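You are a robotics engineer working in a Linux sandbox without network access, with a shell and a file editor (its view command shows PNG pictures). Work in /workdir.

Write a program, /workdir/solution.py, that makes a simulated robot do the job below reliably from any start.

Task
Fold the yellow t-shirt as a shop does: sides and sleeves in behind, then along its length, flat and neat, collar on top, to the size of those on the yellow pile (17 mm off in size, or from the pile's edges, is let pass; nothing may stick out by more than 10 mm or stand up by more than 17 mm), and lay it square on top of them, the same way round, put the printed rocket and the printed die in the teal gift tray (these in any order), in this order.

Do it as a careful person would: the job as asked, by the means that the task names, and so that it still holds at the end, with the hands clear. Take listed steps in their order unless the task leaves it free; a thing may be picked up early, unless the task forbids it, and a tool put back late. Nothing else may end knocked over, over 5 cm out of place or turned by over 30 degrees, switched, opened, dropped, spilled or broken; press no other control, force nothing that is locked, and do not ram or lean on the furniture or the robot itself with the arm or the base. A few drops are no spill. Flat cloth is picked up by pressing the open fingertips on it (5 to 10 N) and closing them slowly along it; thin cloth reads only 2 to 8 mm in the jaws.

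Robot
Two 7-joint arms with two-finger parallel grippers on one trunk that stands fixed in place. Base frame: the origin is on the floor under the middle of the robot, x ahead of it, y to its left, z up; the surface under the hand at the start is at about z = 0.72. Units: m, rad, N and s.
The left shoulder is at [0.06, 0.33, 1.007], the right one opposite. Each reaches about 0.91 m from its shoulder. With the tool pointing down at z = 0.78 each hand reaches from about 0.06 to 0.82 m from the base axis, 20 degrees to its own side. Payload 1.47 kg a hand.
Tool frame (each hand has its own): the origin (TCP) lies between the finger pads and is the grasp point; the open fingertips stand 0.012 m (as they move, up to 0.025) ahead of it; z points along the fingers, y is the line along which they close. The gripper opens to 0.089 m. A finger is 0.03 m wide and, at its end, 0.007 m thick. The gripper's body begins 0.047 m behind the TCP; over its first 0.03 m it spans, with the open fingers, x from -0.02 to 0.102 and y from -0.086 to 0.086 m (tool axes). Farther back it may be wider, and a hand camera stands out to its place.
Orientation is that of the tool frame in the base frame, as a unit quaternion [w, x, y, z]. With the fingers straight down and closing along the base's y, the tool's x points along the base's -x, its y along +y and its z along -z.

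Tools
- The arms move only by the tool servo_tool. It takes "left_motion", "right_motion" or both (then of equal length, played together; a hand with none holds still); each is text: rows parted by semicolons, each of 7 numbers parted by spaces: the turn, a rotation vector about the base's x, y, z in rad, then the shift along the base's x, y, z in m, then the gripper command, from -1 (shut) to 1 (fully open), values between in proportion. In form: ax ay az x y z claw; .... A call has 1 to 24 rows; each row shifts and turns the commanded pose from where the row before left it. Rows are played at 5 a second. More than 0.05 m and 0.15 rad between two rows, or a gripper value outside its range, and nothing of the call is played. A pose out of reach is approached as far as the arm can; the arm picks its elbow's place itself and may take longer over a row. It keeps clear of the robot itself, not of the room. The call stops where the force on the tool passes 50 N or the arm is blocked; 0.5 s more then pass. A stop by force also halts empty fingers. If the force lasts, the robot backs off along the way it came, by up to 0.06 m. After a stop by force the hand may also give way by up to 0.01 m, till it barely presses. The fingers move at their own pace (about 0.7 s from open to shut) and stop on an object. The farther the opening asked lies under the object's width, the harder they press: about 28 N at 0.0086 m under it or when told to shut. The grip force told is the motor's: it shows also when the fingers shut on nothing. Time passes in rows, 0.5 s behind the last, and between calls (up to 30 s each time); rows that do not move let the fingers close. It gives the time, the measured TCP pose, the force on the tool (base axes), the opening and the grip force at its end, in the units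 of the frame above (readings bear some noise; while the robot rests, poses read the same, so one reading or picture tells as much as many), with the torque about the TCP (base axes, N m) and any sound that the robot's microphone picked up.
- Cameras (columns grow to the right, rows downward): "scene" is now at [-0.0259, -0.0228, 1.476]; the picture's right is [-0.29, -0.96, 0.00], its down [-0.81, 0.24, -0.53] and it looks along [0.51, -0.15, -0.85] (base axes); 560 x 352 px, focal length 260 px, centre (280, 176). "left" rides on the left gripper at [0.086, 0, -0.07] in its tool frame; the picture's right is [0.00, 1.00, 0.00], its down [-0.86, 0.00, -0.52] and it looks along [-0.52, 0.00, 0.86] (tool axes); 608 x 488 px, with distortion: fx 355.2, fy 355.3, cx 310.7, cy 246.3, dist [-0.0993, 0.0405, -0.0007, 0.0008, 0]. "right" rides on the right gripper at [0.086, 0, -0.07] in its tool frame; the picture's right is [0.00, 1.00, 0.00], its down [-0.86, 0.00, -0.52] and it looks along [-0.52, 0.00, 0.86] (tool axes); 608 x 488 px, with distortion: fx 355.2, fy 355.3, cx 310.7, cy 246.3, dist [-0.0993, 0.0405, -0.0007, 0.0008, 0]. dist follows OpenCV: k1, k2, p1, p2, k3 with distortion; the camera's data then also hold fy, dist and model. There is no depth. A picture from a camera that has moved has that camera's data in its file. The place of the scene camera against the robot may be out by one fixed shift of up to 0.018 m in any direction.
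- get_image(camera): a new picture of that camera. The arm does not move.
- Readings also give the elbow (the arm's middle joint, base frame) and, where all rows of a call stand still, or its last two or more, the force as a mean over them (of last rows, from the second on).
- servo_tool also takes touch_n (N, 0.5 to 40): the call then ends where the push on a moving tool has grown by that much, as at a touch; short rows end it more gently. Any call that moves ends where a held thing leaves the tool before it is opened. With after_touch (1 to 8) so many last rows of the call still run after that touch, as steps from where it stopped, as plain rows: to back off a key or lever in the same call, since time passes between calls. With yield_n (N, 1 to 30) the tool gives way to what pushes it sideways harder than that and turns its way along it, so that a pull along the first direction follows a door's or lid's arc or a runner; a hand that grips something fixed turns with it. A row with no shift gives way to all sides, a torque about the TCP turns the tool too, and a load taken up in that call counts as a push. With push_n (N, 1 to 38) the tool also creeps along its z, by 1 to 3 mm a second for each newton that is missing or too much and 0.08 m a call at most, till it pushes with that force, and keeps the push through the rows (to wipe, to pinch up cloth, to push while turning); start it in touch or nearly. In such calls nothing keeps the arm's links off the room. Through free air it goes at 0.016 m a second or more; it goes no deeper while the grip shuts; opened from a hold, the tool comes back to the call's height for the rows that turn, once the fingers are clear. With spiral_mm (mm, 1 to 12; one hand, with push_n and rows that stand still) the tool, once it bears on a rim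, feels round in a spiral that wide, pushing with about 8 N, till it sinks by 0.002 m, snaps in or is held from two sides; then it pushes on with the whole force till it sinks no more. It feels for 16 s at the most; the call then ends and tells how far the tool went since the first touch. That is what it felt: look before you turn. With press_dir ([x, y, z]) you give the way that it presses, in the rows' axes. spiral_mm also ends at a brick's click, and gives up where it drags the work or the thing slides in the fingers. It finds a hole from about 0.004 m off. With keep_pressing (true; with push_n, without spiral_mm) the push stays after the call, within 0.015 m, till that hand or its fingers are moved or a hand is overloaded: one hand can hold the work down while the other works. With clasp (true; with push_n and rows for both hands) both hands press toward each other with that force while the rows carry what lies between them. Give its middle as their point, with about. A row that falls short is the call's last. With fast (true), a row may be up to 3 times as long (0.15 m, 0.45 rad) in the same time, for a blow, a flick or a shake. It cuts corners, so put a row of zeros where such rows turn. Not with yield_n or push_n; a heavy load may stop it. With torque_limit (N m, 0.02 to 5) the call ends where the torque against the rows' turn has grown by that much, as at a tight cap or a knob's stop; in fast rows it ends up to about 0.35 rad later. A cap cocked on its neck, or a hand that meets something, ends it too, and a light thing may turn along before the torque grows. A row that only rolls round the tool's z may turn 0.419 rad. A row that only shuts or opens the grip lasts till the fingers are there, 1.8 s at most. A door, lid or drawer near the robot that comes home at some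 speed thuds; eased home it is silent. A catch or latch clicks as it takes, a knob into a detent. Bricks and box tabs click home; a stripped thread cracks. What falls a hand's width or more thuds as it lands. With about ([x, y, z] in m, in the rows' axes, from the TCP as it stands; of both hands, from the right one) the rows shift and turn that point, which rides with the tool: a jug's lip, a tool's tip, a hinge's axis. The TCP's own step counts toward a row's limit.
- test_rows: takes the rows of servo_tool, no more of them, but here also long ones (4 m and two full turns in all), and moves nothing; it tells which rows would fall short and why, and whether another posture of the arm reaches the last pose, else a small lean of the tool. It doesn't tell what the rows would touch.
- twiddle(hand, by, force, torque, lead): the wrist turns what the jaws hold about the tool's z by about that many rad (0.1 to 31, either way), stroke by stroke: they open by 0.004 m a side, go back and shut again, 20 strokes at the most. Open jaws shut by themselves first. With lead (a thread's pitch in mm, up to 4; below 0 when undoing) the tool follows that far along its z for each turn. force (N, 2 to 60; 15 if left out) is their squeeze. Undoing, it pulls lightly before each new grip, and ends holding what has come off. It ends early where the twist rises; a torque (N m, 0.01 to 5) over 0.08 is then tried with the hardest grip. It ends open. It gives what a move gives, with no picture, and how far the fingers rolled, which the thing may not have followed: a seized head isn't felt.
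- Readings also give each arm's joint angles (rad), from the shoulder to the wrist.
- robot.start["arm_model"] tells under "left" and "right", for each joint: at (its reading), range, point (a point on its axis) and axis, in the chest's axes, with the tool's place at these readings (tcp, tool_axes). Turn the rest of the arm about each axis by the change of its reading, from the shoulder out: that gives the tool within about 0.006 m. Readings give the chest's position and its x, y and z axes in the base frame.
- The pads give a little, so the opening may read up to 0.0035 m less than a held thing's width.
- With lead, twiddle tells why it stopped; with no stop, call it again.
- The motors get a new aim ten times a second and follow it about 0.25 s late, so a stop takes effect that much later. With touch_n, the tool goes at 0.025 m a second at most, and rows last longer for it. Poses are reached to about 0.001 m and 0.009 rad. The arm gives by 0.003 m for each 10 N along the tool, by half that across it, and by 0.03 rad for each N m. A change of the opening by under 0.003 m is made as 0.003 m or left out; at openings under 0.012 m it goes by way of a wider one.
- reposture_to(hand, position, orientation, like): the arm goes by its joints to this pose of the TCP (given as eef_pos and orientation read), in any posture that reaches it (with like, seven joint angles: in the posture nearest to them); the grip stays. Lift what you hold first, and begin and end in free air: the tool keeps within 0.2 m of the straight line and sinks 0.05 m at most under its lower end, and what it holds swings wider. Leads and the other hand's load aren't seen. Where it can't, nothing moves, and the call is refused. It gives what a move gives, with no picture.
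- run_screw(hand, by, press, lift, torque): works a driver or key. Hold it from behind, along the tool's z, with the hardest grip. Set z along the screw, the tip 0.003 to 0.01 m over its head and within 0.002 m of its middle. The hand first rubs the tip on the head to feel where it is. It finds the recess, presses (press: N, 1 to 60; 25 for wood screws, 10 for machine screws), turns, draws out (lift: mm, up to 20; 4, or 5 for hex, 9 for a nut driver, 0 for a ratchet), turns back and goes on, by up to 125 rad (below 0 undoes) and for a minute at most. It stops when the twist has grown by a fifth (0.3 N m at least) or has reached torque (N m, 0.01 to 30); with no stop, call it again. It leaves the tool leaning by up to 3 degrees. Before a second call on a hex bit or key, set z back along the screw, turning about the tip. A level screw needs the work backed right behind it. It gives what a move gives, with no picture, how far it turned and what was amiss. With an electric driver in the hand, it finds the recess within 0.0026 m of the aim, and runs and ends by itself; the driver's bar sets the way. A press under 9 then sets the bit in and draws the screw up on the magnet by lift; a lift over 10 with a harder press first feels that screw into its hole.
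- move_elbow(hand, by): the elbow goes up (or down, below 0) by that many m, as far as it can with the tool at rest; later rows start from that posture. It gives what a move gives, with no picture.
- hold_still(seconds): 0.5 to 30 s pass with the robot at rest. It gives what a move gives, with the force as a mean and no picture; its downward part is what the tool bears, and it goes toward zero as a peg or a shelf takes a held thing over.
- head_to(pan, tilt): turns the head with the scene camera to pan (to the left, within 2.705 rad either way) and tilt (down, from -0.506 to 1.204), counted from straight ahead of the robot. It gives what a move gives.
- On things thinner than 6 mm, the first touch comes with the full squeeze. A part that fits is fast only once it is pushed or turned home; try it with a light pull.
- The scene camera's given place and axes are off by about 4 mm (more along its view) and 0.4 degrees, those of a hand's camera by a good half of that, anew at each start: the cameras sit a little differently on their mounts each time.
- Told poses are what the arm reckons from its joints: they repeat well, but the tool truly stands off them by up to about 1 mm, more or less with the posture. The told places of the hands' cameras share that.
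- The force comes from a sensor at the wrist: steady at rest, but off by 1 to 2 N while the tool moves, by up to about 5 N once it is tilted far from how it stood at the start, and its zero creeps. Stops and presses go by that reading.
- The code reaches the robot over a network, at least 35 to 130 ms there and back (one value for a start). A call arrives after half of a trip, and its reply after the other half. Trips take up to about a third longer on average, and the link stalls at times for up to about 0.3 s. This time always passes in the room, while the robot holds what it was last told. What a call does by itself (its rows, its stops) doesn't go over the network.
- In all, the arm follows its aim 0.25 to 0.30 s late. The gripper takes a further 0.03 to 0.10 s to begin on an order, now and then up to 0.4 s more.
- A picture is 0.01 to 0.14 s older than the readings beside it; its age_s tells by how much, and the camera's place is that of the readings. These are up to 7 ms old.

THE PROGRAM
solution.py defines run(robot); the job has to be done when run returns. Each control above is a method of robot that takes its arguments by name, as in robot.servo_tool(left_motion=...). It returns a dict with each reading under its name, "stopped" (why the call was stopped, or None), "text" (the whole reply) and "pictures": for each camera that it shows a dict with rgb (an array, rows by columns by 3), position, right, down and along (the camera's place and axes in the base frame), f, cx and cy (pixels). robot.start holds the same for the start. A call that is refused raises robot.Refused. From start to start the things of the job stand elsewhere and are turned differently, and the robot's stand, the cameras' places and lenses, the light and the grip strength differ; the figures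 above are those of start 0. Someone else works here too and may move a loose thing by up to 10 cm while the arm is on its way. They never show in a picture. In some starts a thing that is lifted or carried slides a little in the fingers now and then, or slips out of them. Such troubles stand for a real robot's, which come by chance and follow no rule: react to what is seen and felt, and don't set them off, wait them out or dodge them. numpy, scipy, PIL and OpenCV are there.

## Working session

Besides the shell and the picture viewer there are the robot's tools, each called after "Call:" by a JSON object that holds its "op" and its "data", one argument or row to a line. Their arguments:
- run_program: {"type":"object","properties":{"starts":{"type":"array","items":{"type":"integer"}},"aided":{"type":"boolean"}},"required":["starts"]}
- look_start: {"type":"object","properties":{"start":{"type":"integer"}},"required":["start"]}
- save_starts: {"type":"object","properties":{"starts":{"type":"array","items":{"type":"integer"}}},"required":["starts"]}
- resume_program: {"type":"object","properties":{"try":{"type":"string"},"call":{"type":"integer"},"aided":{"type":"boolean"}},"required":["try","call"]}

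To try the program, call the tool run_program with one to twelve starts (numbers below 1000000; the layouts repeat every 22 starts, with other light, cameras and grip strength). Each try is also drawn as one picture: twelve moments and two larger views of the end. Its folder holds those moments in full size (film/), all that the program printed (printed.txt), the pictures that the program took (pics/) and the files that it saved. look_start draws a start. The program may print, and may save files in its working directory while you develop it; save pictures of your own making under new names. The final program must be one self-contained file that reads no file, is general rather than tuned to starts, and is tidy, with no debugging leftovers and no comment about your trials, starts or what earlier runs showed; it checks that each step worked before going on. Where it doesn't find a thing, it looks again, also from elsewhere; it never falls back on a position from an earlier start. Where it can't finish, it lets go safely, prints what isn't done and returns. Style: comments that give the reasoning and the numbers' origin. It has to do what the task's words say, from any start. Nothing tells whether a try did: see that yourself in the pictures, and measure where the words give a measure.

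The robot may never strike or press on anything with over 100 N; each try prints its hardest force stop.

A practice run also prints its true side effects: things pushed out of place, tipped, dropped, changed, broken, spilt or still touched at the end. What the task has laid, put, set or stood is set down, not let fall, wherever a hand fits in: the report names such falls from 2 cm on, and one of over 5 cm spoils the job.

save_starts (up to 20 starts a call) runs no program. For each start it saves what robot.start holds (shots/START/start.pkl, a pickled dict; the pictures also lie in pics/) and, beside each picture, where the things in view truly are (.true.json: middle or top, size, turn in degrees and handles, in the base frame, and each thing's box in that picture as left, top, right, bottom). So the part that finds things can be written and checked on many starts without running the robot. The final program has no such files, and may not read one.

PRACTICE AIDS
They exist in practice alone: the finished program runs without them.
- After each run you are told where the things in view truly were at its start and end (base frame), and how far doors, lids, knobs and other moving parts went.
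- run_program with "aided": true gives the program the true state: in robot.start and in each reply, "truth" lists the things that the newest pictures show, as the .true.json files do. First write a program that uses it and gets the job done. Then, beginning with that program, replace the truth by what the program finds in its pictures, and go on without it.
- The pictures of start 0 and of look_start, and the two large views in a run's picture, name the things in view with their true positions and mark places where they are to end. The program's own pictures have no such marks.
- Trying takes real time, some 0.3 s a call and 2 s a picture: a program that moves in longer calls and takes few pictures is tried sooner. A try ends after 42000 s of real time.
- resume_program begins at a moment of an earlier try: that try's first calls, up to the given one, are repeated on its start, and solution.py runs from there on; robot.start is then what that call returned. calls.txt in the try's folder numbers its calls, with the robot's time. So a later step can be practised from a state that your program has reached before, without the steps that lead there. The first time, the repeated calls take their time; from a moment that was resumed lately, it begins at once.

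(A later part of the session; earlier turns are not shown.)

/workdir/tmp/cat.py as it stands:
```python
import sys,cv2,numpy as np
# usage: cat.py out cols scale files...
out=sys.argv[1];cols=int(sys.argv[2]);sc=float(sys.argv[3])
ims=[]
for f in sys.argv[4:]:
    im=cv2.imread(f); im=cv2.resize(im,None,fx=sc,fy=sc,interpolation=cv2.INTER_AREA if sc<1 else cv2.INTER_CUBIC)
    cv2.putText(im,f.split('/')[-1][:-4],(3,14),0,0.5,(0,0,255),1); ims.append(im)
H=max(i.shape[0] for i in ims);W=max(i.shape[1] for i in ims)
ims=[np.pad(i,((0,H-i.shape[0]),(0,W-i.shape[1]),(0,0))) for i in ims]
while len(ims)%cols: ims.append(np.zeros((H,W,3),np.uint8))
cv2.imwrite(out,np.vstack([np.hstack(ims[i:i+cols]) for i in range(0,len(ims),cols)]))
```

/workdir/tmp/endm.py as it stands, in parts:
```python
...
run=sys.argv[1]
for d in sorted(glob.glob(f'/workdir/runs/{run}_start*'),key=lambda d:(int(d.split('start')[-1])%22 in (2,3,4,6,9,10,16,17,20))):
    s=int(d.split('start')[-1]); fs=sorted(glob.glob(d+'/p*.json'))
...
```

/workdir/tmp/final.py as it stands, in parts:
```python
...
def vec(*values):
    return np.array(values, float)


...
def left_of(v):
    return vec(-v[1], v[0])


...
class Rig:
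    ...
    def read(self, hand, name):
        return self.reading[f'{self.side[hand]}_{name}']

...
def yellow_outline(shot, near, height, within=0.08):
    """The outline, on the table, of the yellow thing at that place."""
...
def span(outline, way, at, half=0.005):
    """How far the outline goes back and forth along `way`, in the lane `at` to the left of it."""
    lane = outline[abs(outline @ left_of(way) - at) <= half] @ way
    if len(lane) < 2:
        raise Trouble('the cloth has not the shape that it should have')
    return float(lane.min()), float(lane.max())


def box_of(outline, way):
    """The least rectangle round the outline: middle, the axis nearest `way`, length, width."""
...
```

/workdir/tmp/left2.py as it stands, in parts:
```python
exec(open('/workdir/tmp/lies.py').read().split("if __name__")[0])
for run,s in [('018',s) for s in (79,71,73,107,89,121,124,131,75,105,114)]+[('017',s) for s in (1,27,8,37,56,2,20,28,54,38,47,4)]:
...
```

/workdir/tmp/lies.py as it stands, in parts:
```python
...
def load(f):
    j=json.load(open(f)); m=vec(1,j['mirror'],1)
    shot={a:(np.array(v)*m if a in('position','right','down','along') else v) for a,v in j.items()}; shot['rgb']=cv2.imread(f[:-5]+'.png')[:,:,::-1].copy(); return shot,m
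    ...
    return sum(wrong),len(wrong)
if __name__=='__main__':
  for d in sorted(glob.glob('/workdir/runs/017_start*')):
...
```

```bash
cd /workdir; python3 tmp/cat.py tmp/a.png 3 1 runs/019_start154/p18*.png runs/019_start154/p19*.png runs/019_start154/p21*.png $(ls runs/019_start145/p*lay_on_pile.png | tail -1) runs/019_start141/p20*.png runs/019_start141/p21*.png; for s in 141 193 160 134; do echo == $s; n=$(grep -n "LOG yellow_area" runs/019_start$s/log.txt | cut -d: -f1); sed -n "$n,$((n+22))p" runs/019_start$s/log.txt | grep -E "^      [io]|TEXT" | sed 's/ T=.*//' | cut -c1-200; done
```

```text
== 141
      i [ 0.526 -0.285  0.226  1.926  0.25  -0.253] F=[-1.0, 1.4, -1.8] o=0.0065 q=1.0 0.9 -0.2 0.9 0.1 1.0 -0.3
      o [ 0.575 -0.423  0.228 -4.359  0.083  0.189] F=[0.0, 0.3, -0.8] o=0.0073 q=-0.3 0.1 0.1 1.9 0.2 1.1 0.9
      i [ 0.476 -0.303  0.169  1.928  0.217 -0.155] F=[-0.8, 0.7, -1.3] o=0.0065 q=1.1 0.9 -0.2 0.9 0.1 1.1 -0.2
      o [ 0.522 -0.442  0.171 -4.359  0.083  0.189] F=[-0.4, 0.1, -0.7] o=0.0073 q=-0.4 0.1 0.0 2.1 0.3 0.9 0.7
      i [ 0.36  -0.346  0.06   1.928  0.332 -0.032] F=[-0.2, 1.7, -0.3] o=0.0067 q=1.4 1.1 -0.3 0.9 -0.0 1.0 0.1
      o [ 0.407 -0.485  0.061 -4.361  0.22   0.241] F=[0.2, 0.0, -0.5] o=0.0073 q=-0.5 0.0 -0.1 2.6 0.6 0.6 0.1
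      i [ 0.303 -0.367  0.07   1.928  0.335 -0.046] F=[-0.8, 1.5, -0.8] o=0.0243 q=1.5 1.1 -0.3 0.9 -0.1 1.0 0.2
      o [ 0.351 -0.506  0.071 -4.361  0.223  0.239] F=[-0.5, 0.0, -0.4] o=0.0251 q=-0.4 -0.1 -0.4 2.7 0.5 0.6 0.1
      i [ 0.302 -0.368  0.127  1.93   0.338 -0.063] F=[-0.8, 1.5, -1.2] o=0.0243 q=1.5 1.0 -0.3 0.9 -0.0 1.1 0.1
      o [ 0.351 -0.506  0.129 -4.361  0.223  0.239] F=[-0.6, 0.2, -0.1] o=0.0251 q=-0.4 -0.3 -0.3 2.7 0.3 0.8 0.3
      i [ 0.46   0.332  0.217  3.144 -0.006 -0.006] F=[-0.3, 0.2, 0.2] o=0.0243 q=1.1 -0.4 -1.0 2.3 -0.4 1.1 0.3
      o [ 0.374 -0.404  0.241 -3.142  0.35  -0.006] F=[-0.6, 0.3, 0.0] o=0.0888 q=-0.2 -0.9 -0.1 2.8 0.0 0.9 -0.3
== 193
      i [ 0.558 -0.392  0.233  1.484  0.06  -0.985] F=[0.0, 0.7, -0.8] o=0.0064 q=0.5 1.2 0.9 0.8 -0.2 0.5 -1.0
      o [ 0.546 -0.55   0.233 -4.808  0.15   0.133] F=[0.3, -1.5, -0.7] o=0.0064 q=-0.4 0.1 -0.1 1.9 0.2 1.1 1.0
      i [ 0.503 -0.387  0.176  1.485  0.095 -0.671] F=[-0.1, 0.2, -0.2] o=0.0064 q=0.7 1.1 0.6 0.9 -0.3 0.6 -0.7
      o [ 0.491 -0.545  0.176 -4.808  0.152  0.133] F=[0.1, -0.6, -0.6] o=0.0064 q=-0.4 0.0 -0.1 2.1 0.3 0.9 1.0
      i [ 0.377 -0.375  0.059  1.48   0.288 -0.169] F=[0.4, -0.5, 0.6] o=0.0064 q=1.1 1.1 0.2 0.9 -0.5 0.9 -0.2
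      o [ 0.366 -0.534  0.06  -4.808  0.298  0.116] F=[0.4, -0.1, -0.6] o=0.0064 q=-0.4 -0.1 -0.2 2.7 0.7 0.4 0.4
      i [ 0.318 -0.37   0.069  1.478  0.291 -0.167] F=[-0.2, -0.5, -0.3] o=0.0252 q=1.1 1.0 0.3 1.1 -0.6 0.9 -0.1
      o [ 0.306 -0.528  0.07  -4.808  0.298  0.116] F=[-0.5, -0.6, -0.2] o=0.0248 q=-0.6 -0.3 -0.2 2.9 0.5 0.5 0.4
      i [ 0.318 -0.369  0.127  1.478  0.288 -0.164] F=[-0.1, -0.6, -0.2] o=0.0252 q=1.1 0.9 0.3 1.1 -0.6 1.0 -0.1
      o [ 0.306 -0.528  0.128 -4.808  0.298  0.116] F=[0.3, -0.3, -0.5] o=0.0248 q=-0.7 -0.5 -0.2 2.8 0.4 0.7 0.6
      i [ 0.46   0.333  0.218  3.138 -0.014 -0.004] F=[-0.1, 0.3, 0.3] o=0.0252 q=0.2 -0.2 -0.2 2.3 -0.0 1.1 0.0
      o [ 0.369 -0.46   0.241 -3.144  0.352 -0.008] F=[0.0, 0.0, -0.4] o=0.0888 q=-0.3 -0.8 -0.2 2.7 0.0 0.9 -0.5
== 160
      i [ 0.516 -0.267  0.231  1.862  0.21  -0.192] F=[-0.2, 0.0, -0.1] o=0.0072 q=0.9 0.8 0.1 0.9 -0.2 1.2 -0.3
      o [ 0.559 -0.413  0.232 -4.429  0.087  0.18 ] F=[-0.3, 0.3, 0.2] o=0.0065 q=-1.0 0.1 0.8 1.9 0.1 1.1 1.0
      i [ 0.464 -0.282  0.174  1.862  0.185 -0.097] F=[-0.6, 0.1, -0.2] o=0.0072 q=1.0 0.9 0.1 0.9 -0.2 1.2 -0.2
      o [ 0.506 -0.429  0.176 -4.421  0.09   0.181] F=[-0.3, 0.6, 0.2] o=0.0065 q=-1.0 -0.0 0.7 2.2 0.3 0.9 0.8
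      i [ 0.345 -0.318  0.06   1.864  0.327 -0.055] F=[-0.4, -0.2, 0.5] o=0.0072 q=1.2 0.9 0.0 1.3 -0.4 0.9 0.2
      o [ 0.387 -0.464  0.062 -4.431  0.235  0.223] F=[-0.2, 0.4, 0.5] o=0.0065 q=-1.0 -0.1 0.5 2.7 0.7 0.6 0.1
      i [ 0.287 -0.335  0.071  1.864  0.327 -0.055] F=[-0.4, 0.1, 0.4] o=0.0252 q=1.3 0.9 0.0 1.2 -0.4 0.9 0.3
      o [ 0.33  -0.481  0.072 -4.423  0.234  0.224] F=[-0.2, 0.8, 0.7] o=0.0256 q=-0.4 -0.3 -0.3 2.8 0.5 0.6 0.2
      i [ 0.288 -0.334  0.129  1.864  0.327 -0.055] F=[-0.4, -0.1, 0.1] o=0.0252 q=1.3 0.8 0.0 1.2 -0.4 1.0 0.2
      o [ 0.33  -0.481  0.13  -4.423  0.233  0.222] F=[-0.5, 0.4, 0.8] o=0.0256 q=-0.5 -0.5 -0.2 2.8 0.3 0.8 0.3
      i [ 0.459  0.331  0.219  3.14  -0.006 -0.004] F=[-0.3, 0.0, -0.1] o=0.0252 q=0.6 -0.3 -0.6 2.3 -0.2 1.1 0.1
      o [ 0.362 -0.383  0.242 -3.146  0.35  -0.009] F=[0.0, 0.5, 0.6] o=0.0887 q=-0.2 -0.9 -0.0 2.8 0.0 0.9 -0.2
== 134
      i [ 0.583 -0.196  0.231  1.705  0.173 -0.18 ] F=[0.7, -0.3, -0.4] o=0.0087 q=0.9 0.8 -0.3 0.9 0.3 1.2 -0.7
      o [ 0.602 -0.346  0.231 -4.576  0.118  0.16 ] F=[-0.7, -0.8, -0.3] o=0.008 q=-0.1 0.2 0.0 1.9 0.2 1.0 1.2
      i [ 0.527 -0.203  0.173  1.704  0.162 -0.123] F=[0.0, 0.2, -0.6] o=0.0087 q=1.1 0.8 -0.4 1.2 0.2 1.0 -0.7
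      o [ 0.547 -0.353  0.173 -4.579  0.118  0.163] F=[-0.2, -0.4, -0.6] o=0.008 q=-0.2 0.0 0.0 2.2 0.2 0.8 1.2
      i [ 0.405 -0.22   0.061  1.704  0.31  -0.103] F=[0.4, 0.3, -0.2] o=0.0085 q=1.4 0.7 -0.4 1.7 0.1 0.5 -0.4
      o [ 0.425 -0.37   0.061 -4.578  0.269  0.186] F=[-0.1, -0.4, -0.3] o=0.008 q=-0.1 -0.1 -0.0 2.8 0.8 0.3 0.6
      i [ 0.346 -0.229  0.072  1.707  0.31  -0.1  ] F=[0.2, 0.0, -0.5] o=0.0253 q=1.6 0.6 -0.5 1.8 0.1 0.6 -0.3
      o [ 0.365 -0.378  0.071 -4.575  0.15   0.199] F=[-0.1, -0.4, 0.0] o=0.0253 q=-0.2 -0.3 -0.0 2.9 0.5 0.5 0.8
      i [ 0.346 -0.229  0.129  1.707  0.31  -0.103] F=[0.3, 0.1, -0.3] o=0.0253 q=1.6 0.5 -0.5 1.8 0.0 0.7 -0.3
      o [ 0.366 -0.378  0.129 -4.575  0.151  0.198] F=[-0.2, -0.2, -0.5] o=0.0253 q=-0.3 -0.5 0.0 2.8 0.4 0.8 0.9
      i [ 0.458  0.332  0.219  3.14  -0.012 -0.01 ] F=[-0.4, 0.0, -0.1] o=0.0253 q=1.1 -0.5 -1.0 2.3 -0.4 1.2 0.3
      o [ 0.411 -0.29   0.241 -3.14   0.35  -0.01 ] F=[-0.2, 0.0, -0.3] o=0.0888 q=0.0 -0.7 0.1 2.7 0.0 0.8 0.1
```

View /workdir/tmp/a.png

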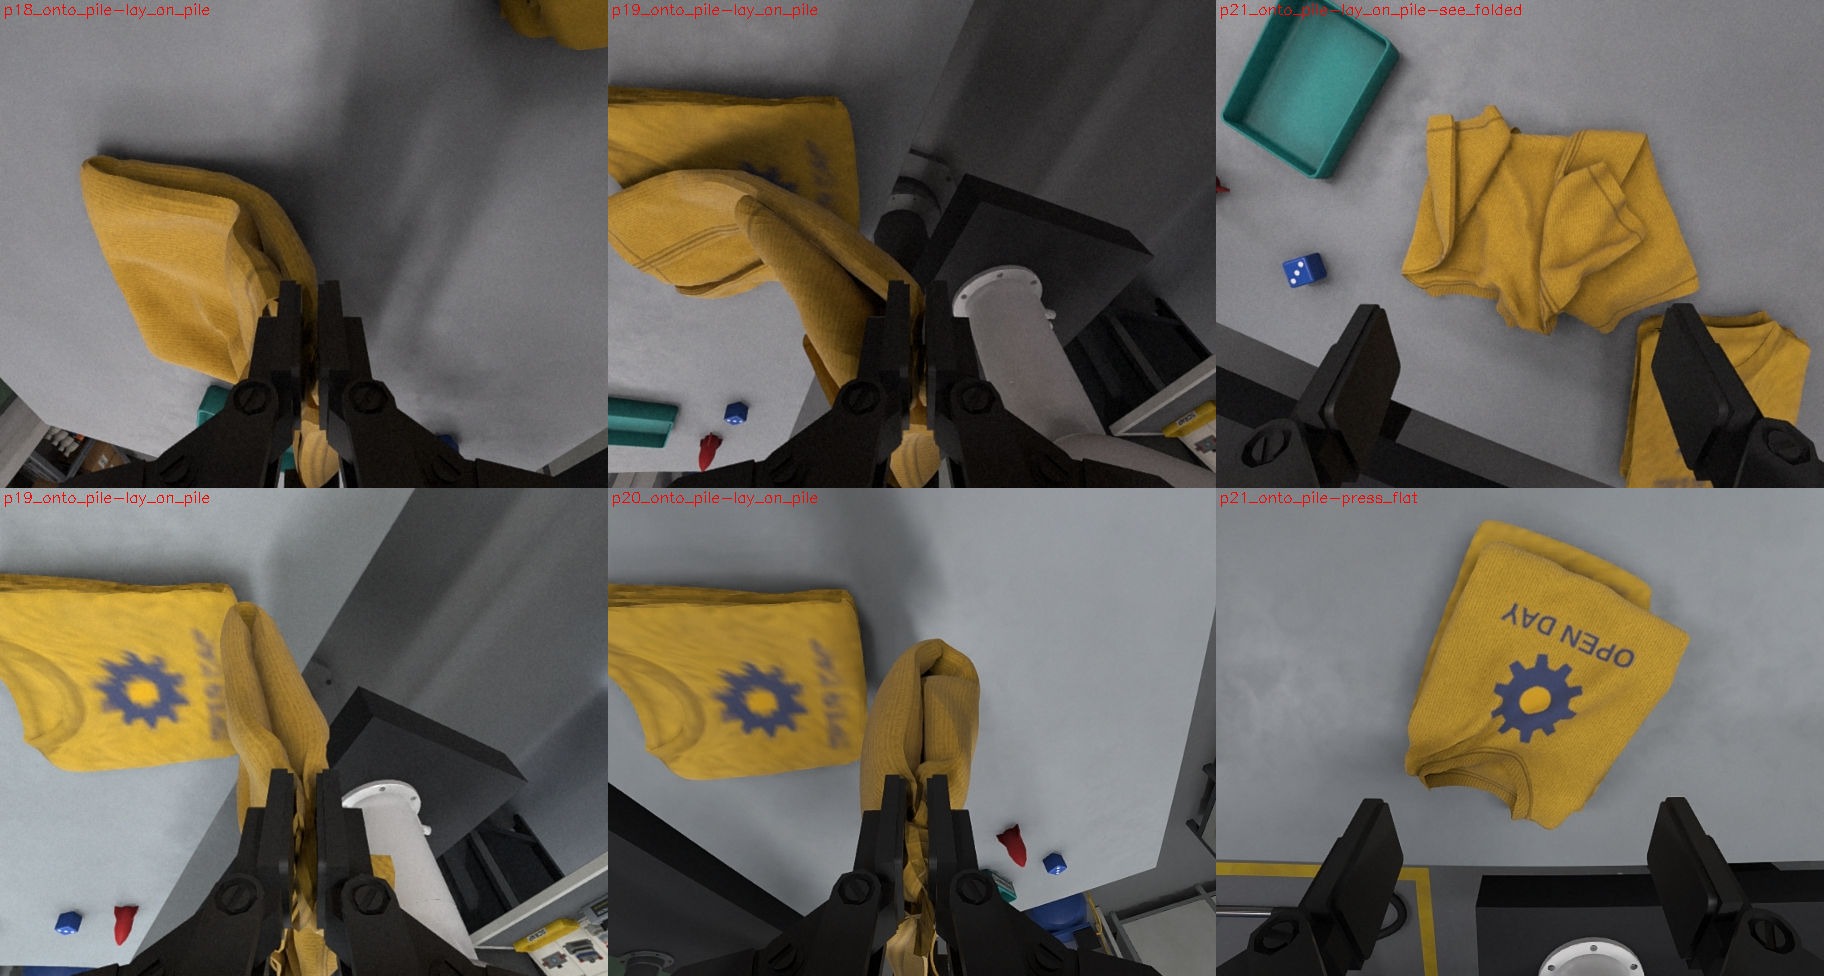

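```bash
cd /workdir; cat tmp/ov.py | head -30; python3 tmp/ov.py tmp/a.png 019 145,137,150,190,188,175,173,154,141,134,160,193 see_folded 0.15 300 6 2>&1 | tail -3
```

```text
"""ov.py out run start[,start..] key[,key..] size : metric crops centred on the truth shirt centre (or camera), rows = starts"""
import sys,glob,json,cv2,numpy as np,os
exec(open('/workdir/src/a_rig.py').read()+open('/workdir/src/b_vision.py').read())
out,run,starts,keys=sys.argv[1:5]; half=float(sys.argv[5]) if len(sys.argv)>5 else 0.17; px=int(sys.argv[6]) if len(sys.argv)>6 else 340
cols=int(sys.argv[7]) if len(sys.argv)>7 else len(keys.split(','))
tiles=[]
for s in starts.split(','):
    for key in keys.split(','):
        k,_,i=key.partition(':'); fs=sorted(f for f in glob.glob(f'/workdir/runs/{run}_start{s}/p*.json') if k in f)
        try: f=fs[int(i or 0)]
        except IndexError: tiles.append(np.zeros((px,px,3),np.uint8)); continue
        d=json.load(open(f)); m=vec(1,d['mirror'],1)
        shot={a:(np.array(v)*m if a in('position','right','down','along') else v) for a,v in d.items()}
        img=cv2.imread(f[:-5]+'.png'); t=[t for t in d['truth'] or [] if t['name']=='yellow t-shirt']
        c=(np.array(t[0]['centre'])*m) if t else np.array([*shot['position'][:2],0.75])
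        if 'see_pile' in f and c[2]<0.745: c=np.array([*shot['position'][:2],0.755])
        u=np.linspace(half,-half,px); g=np.stack([c[0]+u[:,None]+0*u[None],c[1]+u[None]+0*u[:,None]],-1)
        im=cv2.remap(img,to_pixels(shot,g,c[2]-0.72),None,cv2.INTER_LINEAR)
        im=np.clip(im*(150/max(np.percentile(im,70),1)),0,255).astype(np.uint8)
        cv2.putText(im,f"{s} {os.path.basename(f)[:3]} {k} z{t[0]['top_z'] if t else ''}",(3,13),0,0.45,(0,0,255),1)
        tiles.append(im)
while len(tiles)%cols: tiles.append(np.zeros((px,px,3),np.uint8))
cv2.imwrite(out,np.vstack([np.hstack(tiles[i:i+cols]) for i in range(0,len(tiles),cols)]))
```

```bash
cd /workdir; python3 tmp/ov.py tmp/a.png 019 145,137,150,190,188,175,173,154,141,134,160,193 see_folded:0,see_folded:2 0.15 300 6 2>&1 | tail -3
```

```text
(no output)
```

View /workdir/tmp/a.png

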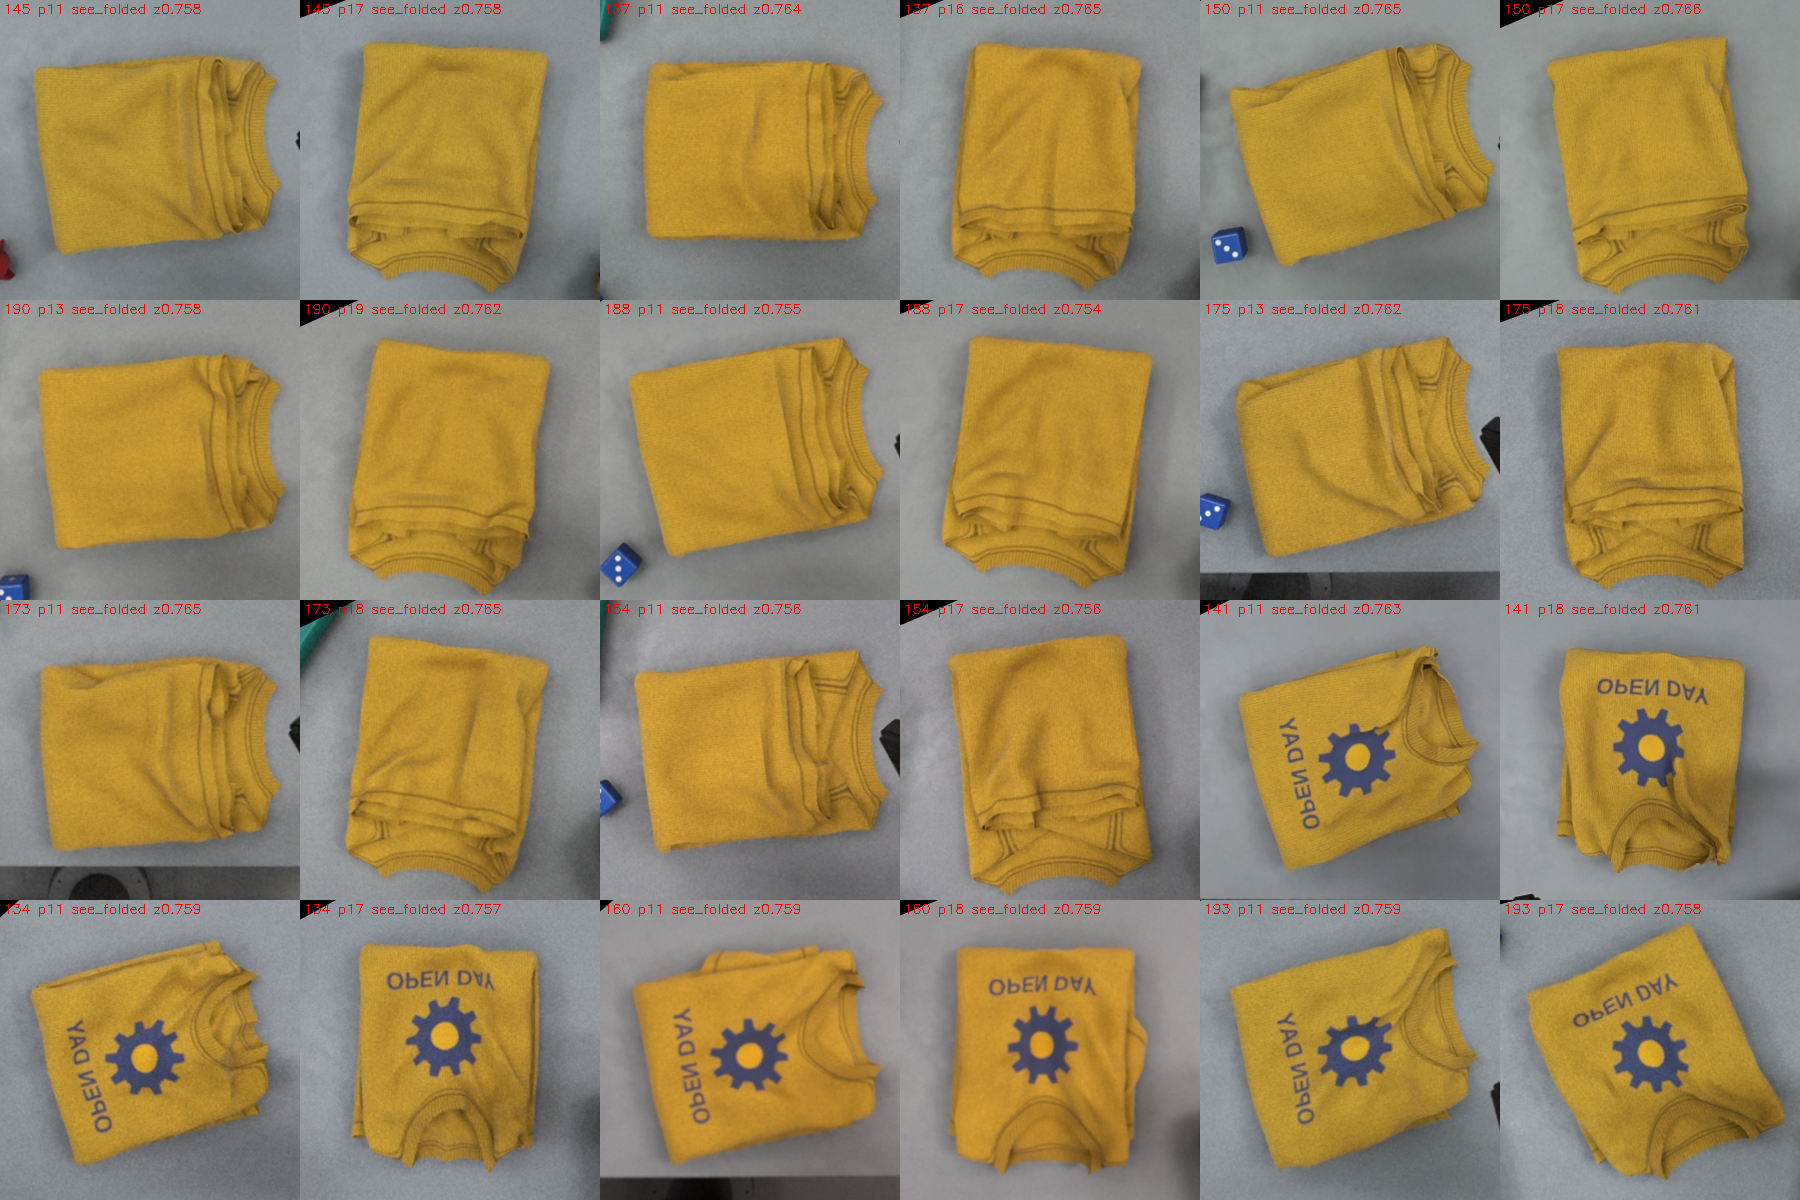

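```bash
cd /workdir; python3 tmp/ov.py tmp/b.png 017 2,28,54,20,38,47 see_package:0 0.15 300 6; python3 tmp/ov.py tmp/o.png 018 75,105,114 see_folded:0,see_folded:2 0.15 300 6;  python3 tmp/ov.py tmp/t.png 019 141,134,160,193 fold_in_length:0 0.26 450 4; python3 - <<'E'
import cv2,numpy as np
cv2.imwrite('/workdir/tmp/a.png',np.vstack([cv2.imread(f'/workdir/tmp/{n}.png') for n in ('b','o','t')]))
E
python3 tmp/pin.py 019 fold_in_length N; python3 tmp/pin.py 017 fold_in_length N; grep -n "def fold_in_length" -A48 tmp/c_steps_r017.py
```

```text
134 i xy 0.40  0.03 gap 60 z -0.0> 5.0 tilt 0.10>0.11 side  0.00 Fz  6.3> 7.2 Fa  1.0> 1.4 T/F mm  -18  => 6.4
134 o xy 0.27 -0.01 gap 62 z -1.0> 4.0 tilt 0.09>0.10 side -0.01 Fz  6.9> 6.2 Fa -0.9> 1.6 T/F mm  -25  => 3.7
141 i xy 0.39 -0.11 gap 62 z  0.0> 7.0 tilt 0.10>0.10 side -0.01 Fz  6.9> 6.7 Fa  0.8> 0.5 T/F mm  -15  => 6.5
141 o xy 0.26 -0.15 gap 58 z  0.0> 5.0 tilt 0.09>0.10 side -0.01 Fz  9.7> 4.9 Fa -1.1> 0.7 T/F mm  -33  => 3.5
160 i xy 0.44  0.02 gap 65 z -1.0> 5.0 tilt 0.09>0.10 side -0.00 Fz  8.7> 8.1 Fa  1.5> 1.3 T/F mm  -41  => 5.2
160 o xy 0.30 -0.01 gap 59 z -0.0> 5.0 tilt 0.09>0.10 side -0.01 Fz  8.4> 6.8 Fa -0.8> 1.6 T/F mm  -14  => 4.0
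193 i xy 0.41 -0.11 gap 60 z  0.0> 5.0 tilt 0.10>0.10 side  0.00 Fz  6.0> 6.2 Fa  0.8> 0.9 T/F mm  -20  => 6.0
193 o xy 0.27 -0.14 gap 57 z -0.0> 5.0 tilt 0.09>0.10 side -0.01 Fz 11.4> 6.8 Fa -1.0> 1.4 T/F mm  -19  => 4.0
  2 i xy 0.40  0.03 gap 59 z  3.0> 4.0 tilt 0.14>0.20 side -0.10 Fz  9.1> 4.5 Fa  1.8> 1.3 T/F mm  -40  => 4.7
 20 i xy 0.43  0.01 gap 57 z  4.0> 6.0 tilt 0.15>0.21 side -0.09 Fz  9.3> 4.7 Fa  2.1>-0.3 T/F mm  -48  => 4.1
 28 i xy 0.44  0.02 gap 56 z  4.0> 5.0 tilt 0.14>0.20 side -0.09 Fz  7.8> 4.8 Fa  1.9> 0.9 T/F mm  -43  => 5.1
 38 i xy 0.43  0.01 gap 58 z  4.0> 6.0 tilt 0.15>0.20 side -0.10 Fz  7.2> 4.3 Fa  1.0> 0.3 T/F mm  -37  => 4.7
  4 i xy 0.40 -0.09 gap 58 z  3.0> 5.0 tilt 0.14>0.20 side -0.10 Fz  6.1> 2.9 Fa  0.7>-0.4 T/F mm  -45  => 4.8
 47 i xy 0.44  0.02 gap 53 z  4.0> 6.0 tilt 0.14>0.20 side -0.10 Fz  6.9> 6.9 Fa  0.6> 0.7 T/F mm  -30  => 6.1
 47 o xy 0.30 -0.00 gap 61 z  2.0> 5.0 tilt 0.15>0.21 side  0.10 Fz  6.5> 5.7 Fa  1.7> 0.9 T/F mm  -33  => 3.6
 47 o xy 0.30  0.00 gap 70 z  1.0> 5.0 tilt 0.14>0.20 side  0.10 Fz  6.3> 5.8 Fa  1.2> 1.6 T/F mm  -39  => 3.6
 54 i xy 0.42  0.01 gap 52 z  5.0> 5.0 tilt 0.15>0.21 side -0.08 Fz  8.9> 4.9 Fa  1.5> 0.6 T/F mm  -33  => 4.3
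320:def fold_in_length(rig, middle, along, collar_inner):
321-    """Turns the inner end over onto the outer one; gives the middle of the result and its way outward."""
322-    outline = yellow_outline(rig.look(middle + vec(0.01, 0), 0.42, heading=azimuth(left_of(along))), middle, 0.008)
323-    s = outline @ along
324-    (near, near_way), (far, far_way) = (fit_side(outline, along, s.min() + 0.05, s.max() - 0.05, side) for side in (0, 1))
325-    middle, along = (near + far) / 2, unit(azimuth(near_way + far_way))
326-    away = left_of(along)
327-    width = (far - near) @ away
328-    say('OP3', 'middle', middle, np.degrees(azimuth(along)), 'width', width, 'taper', np.degrees(azimuth(far_way) - azimuth(near_way)), 'len', np.ptp(s))
329-    sides = span(outline, away, -(s.min() + 0.045))
330-    lanes = {INNER: sides[1] - P['in3'], OUTER: sides[0] + P['in3']}
331-    edges = {hand: along * span(outline, along, lane)[0] + away * lane for hand, lane in lanes.items()}
332-    camera = {INNER: azimuth(away), OUTER: azimuth(-away)}
333-    # At the shoulders the turned-in flaps end 15 mm short of the edge, so the pinch goes deeper there.
334-    depth, short = (P['d3n'], P['short3n']) if collar_inner else (P['d3'], P['short3'])
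335-    grips = {hand: edge_grip(hand, edges[hand], along, depth, camera[hand], tilt=(P['t3'], P['t3b']), layers=4,
336-                             lean=away * SPLAY * (-1 if hand == INNER else 1)) for hand in HANDS}
337-    hover(rig, grips)
338-    pinch(rig, grips, 4.5 if collar_inner else 3)
339-    pair = Pair(rig)
340-    start, angle = pair.middle, pair.angle
341-
342-    def station(ahead, height, lean=0.0, splay=SPLAY, base=start):
343-        return base + along * ahead, height, angle, along * lean, splay
344-
345-    # Drawing the shirt inward first brings its outer end within the inner hand's reach.
346-    carry(rig, pair.paths(station(-0.01, 0.07), station(-0.06, 0.135), station(-P['drag3'], P['h3'], 0, 0.15)), step=0.035)
347-    goal = start + along * (0.17 if collar_inner else 0.196)
348-    H = P['H3']
349-    carry(rig, pair.paths(station(-0.26, H + 0.01, base=goal), station(-0.19, H - 0.012, base=goal),
350-                          station(-0.11, H - 0.09, base=goal)), step=0.04)
351-    outline = yellow_outline(rig.picture(INNER), goal - along * 0.04, 0.008)
352-    other = yellow_outline(rig.picture(OUTER), goal - along * 0.04, 0.008)
353-    ends = [span(o, along, start @ away + t)[1] for o, t in ((outline, 0.072), (other, -0.072))]
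354-    sides = (span(other, away, -(np.mean(ends) - 0.04))[0], span(outline, away, -(np.mean(ends) - 0.04))[1])
355-    say('OP3 outer end', ends, 'nominal', goal @ along, 'sides', sides, 'hands', start @ away)
356-    goal = along * (np.mean(ends) - short) + away * np.mean(sides)
357-    carry(rig, pair.paths(station(-0.03, 0.05, -P['rel3'] / 2, base=goal), station(0, 0.026, -P['rel3'], base=goal)), step=0.03)
358-    let_go(rig, {hand: along for hand in HANDS}, depth + 0.007)
359-    return goal - along * 0.1, along
360-
361-
362-# ----------------------------------------------------------------------------------- the pile
363-
364-def see_pile(rig, near, collar=None, height=PILE_TOP - 0.008):
365-    """The pile from straight above, where its sides add nothing to its outline."""
366-    for _ in range(3):
367-        shot = rig.look(near, 0.38, heading=azimuth(near - SHOULDER[OUTER]), tilt=0.45)
368-        outline = yellow_outline(shot, near, height)
```

View /workdir/tmp/a.png

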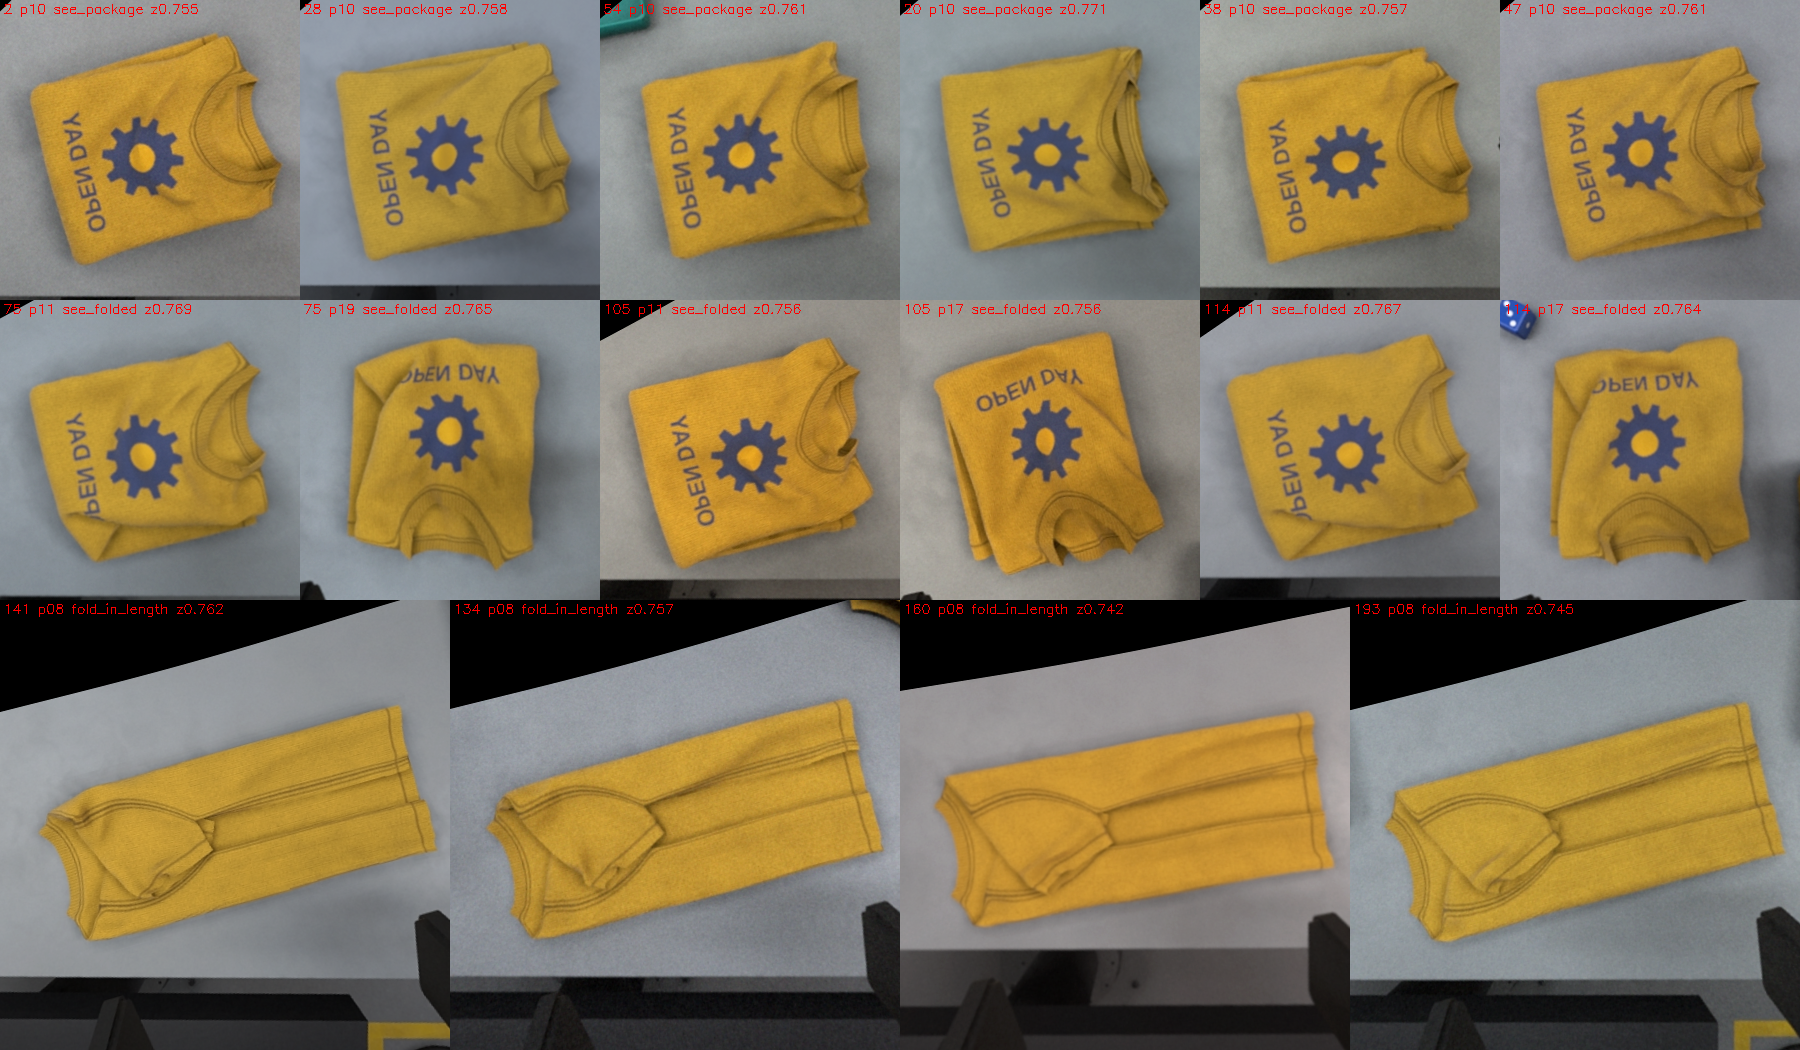

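```bash
cd /workdir; cat > tmp/wid.py <<'E'
"""wid.py runs..: width of the strip after op2 at distances from the hem, and its sides against the neck"""
exec(open('/workdir/tmp/lies.py').read().split("if __name__")[0])
rows={'F':[],'N':[]}
for run in sys.argv[1:]:
  for d in sorted(glob.glob(f'/workdir/runs/{run}_start*')):
    s=int(d.split('start')[-1]); fam='FN'[s%22 in (2,3,4,6,9,10,16,17,20)]
    fs=[f for f in sorted(glob.glob(d+'/p*.json')) if f.endswith('fold_in_length.json')]
    if not fs: continue
    sh,m=load(fs[0]); o=yellow_outline(sh,sh['position'][:2],.008); mid,al,L,W=box_of(o,vec(0,-1)); aw=left_of(al); sg=1 if fam=='F' else -1
    hem=(o@al).min() if fam=='F' else (o@al).max()
    sp=np.array([span(o,aw,-(hem+sg*v)) for v in (.02,.08,.15,.22,.29,.35,.39)])
    t=[t for t in sh['truth'] or [] if t['name']=='yellow t-shirt']
    n=(np.array(t[0]['neck'][:2])*m[:2])@aw if t else np.nan
    r=np.r_[1e3*(sp[:,1]-sp[:,0]),1e3*(n-sp[-2].mean()),1e3*(t[0]['top_z']-.72) if t else np.nan]; rows[fam].append(r); print(fam,'%3d'%s,' '.join('%4.0f'%v for v in r))
for f in rows: print(f,'avg',' '.join('%4.0f'%v for v in np.mean(rows[f],0)),' sd',' '.join('%3.0f'%v for v in np.std(rows[f],0)))
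E
python3 tmp/wid.py 018 019 | sort
```

```text
F  71  177  178  177  178  177  178  174    4   38
F  73  178  178  180  181  179  179  178  -13   30
F  79  179  179  179  180  178  176  176    8   31
F  88  179  178  176  175  174  177  178   -1   24
F  89  181  181  179  179  178  178  176    3   42
F 107  178  179  179  178  177  180  180   -1   27
F 121  175  175  176  178  177  175  171    5   40
F 124  176  177  177  178  178  179  174    9   29
F 131  177  176  177  177  177  176  171    6   34
F 137  178  177  176  177  177  174  174    5   34
F 145  180  181  180  180  179  179  172    9   38
F 150  178  177  176  175  173  171  167    2   33
F 154  178  178  177  176  175  179  177   -4   23
F 173  180  177  176  176  174  175  167    7   37
F 175  177  176  177  175  175  177  176    1   24
F 188  180  181  180  179  178  182  183    2   23
F 190  176  177  177  177  174  174  173    6   36
F avg  178  178  178  178  176  177  174    3   32  sd   2   2   1   2   2   3   4   5   6
N  75  180  177  179  180  177  181  182    2   24
N 105  181  179  178  179  177  179  178    6   20
N 114  181  177  179  179  178  181  183   -7   25
N 134  178  179  181  180  177  177  175    2   37
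N 141  171  170  173  175  173  173  167    9   42
N 160  180  178  179  178  175  177  177    3   22
N 193  179  179  178  178  177  180  181    7   25
N avg  178  177  178  179  176  178  178    3   28  sd   3   3   2   2   2   3   5   5   8
```

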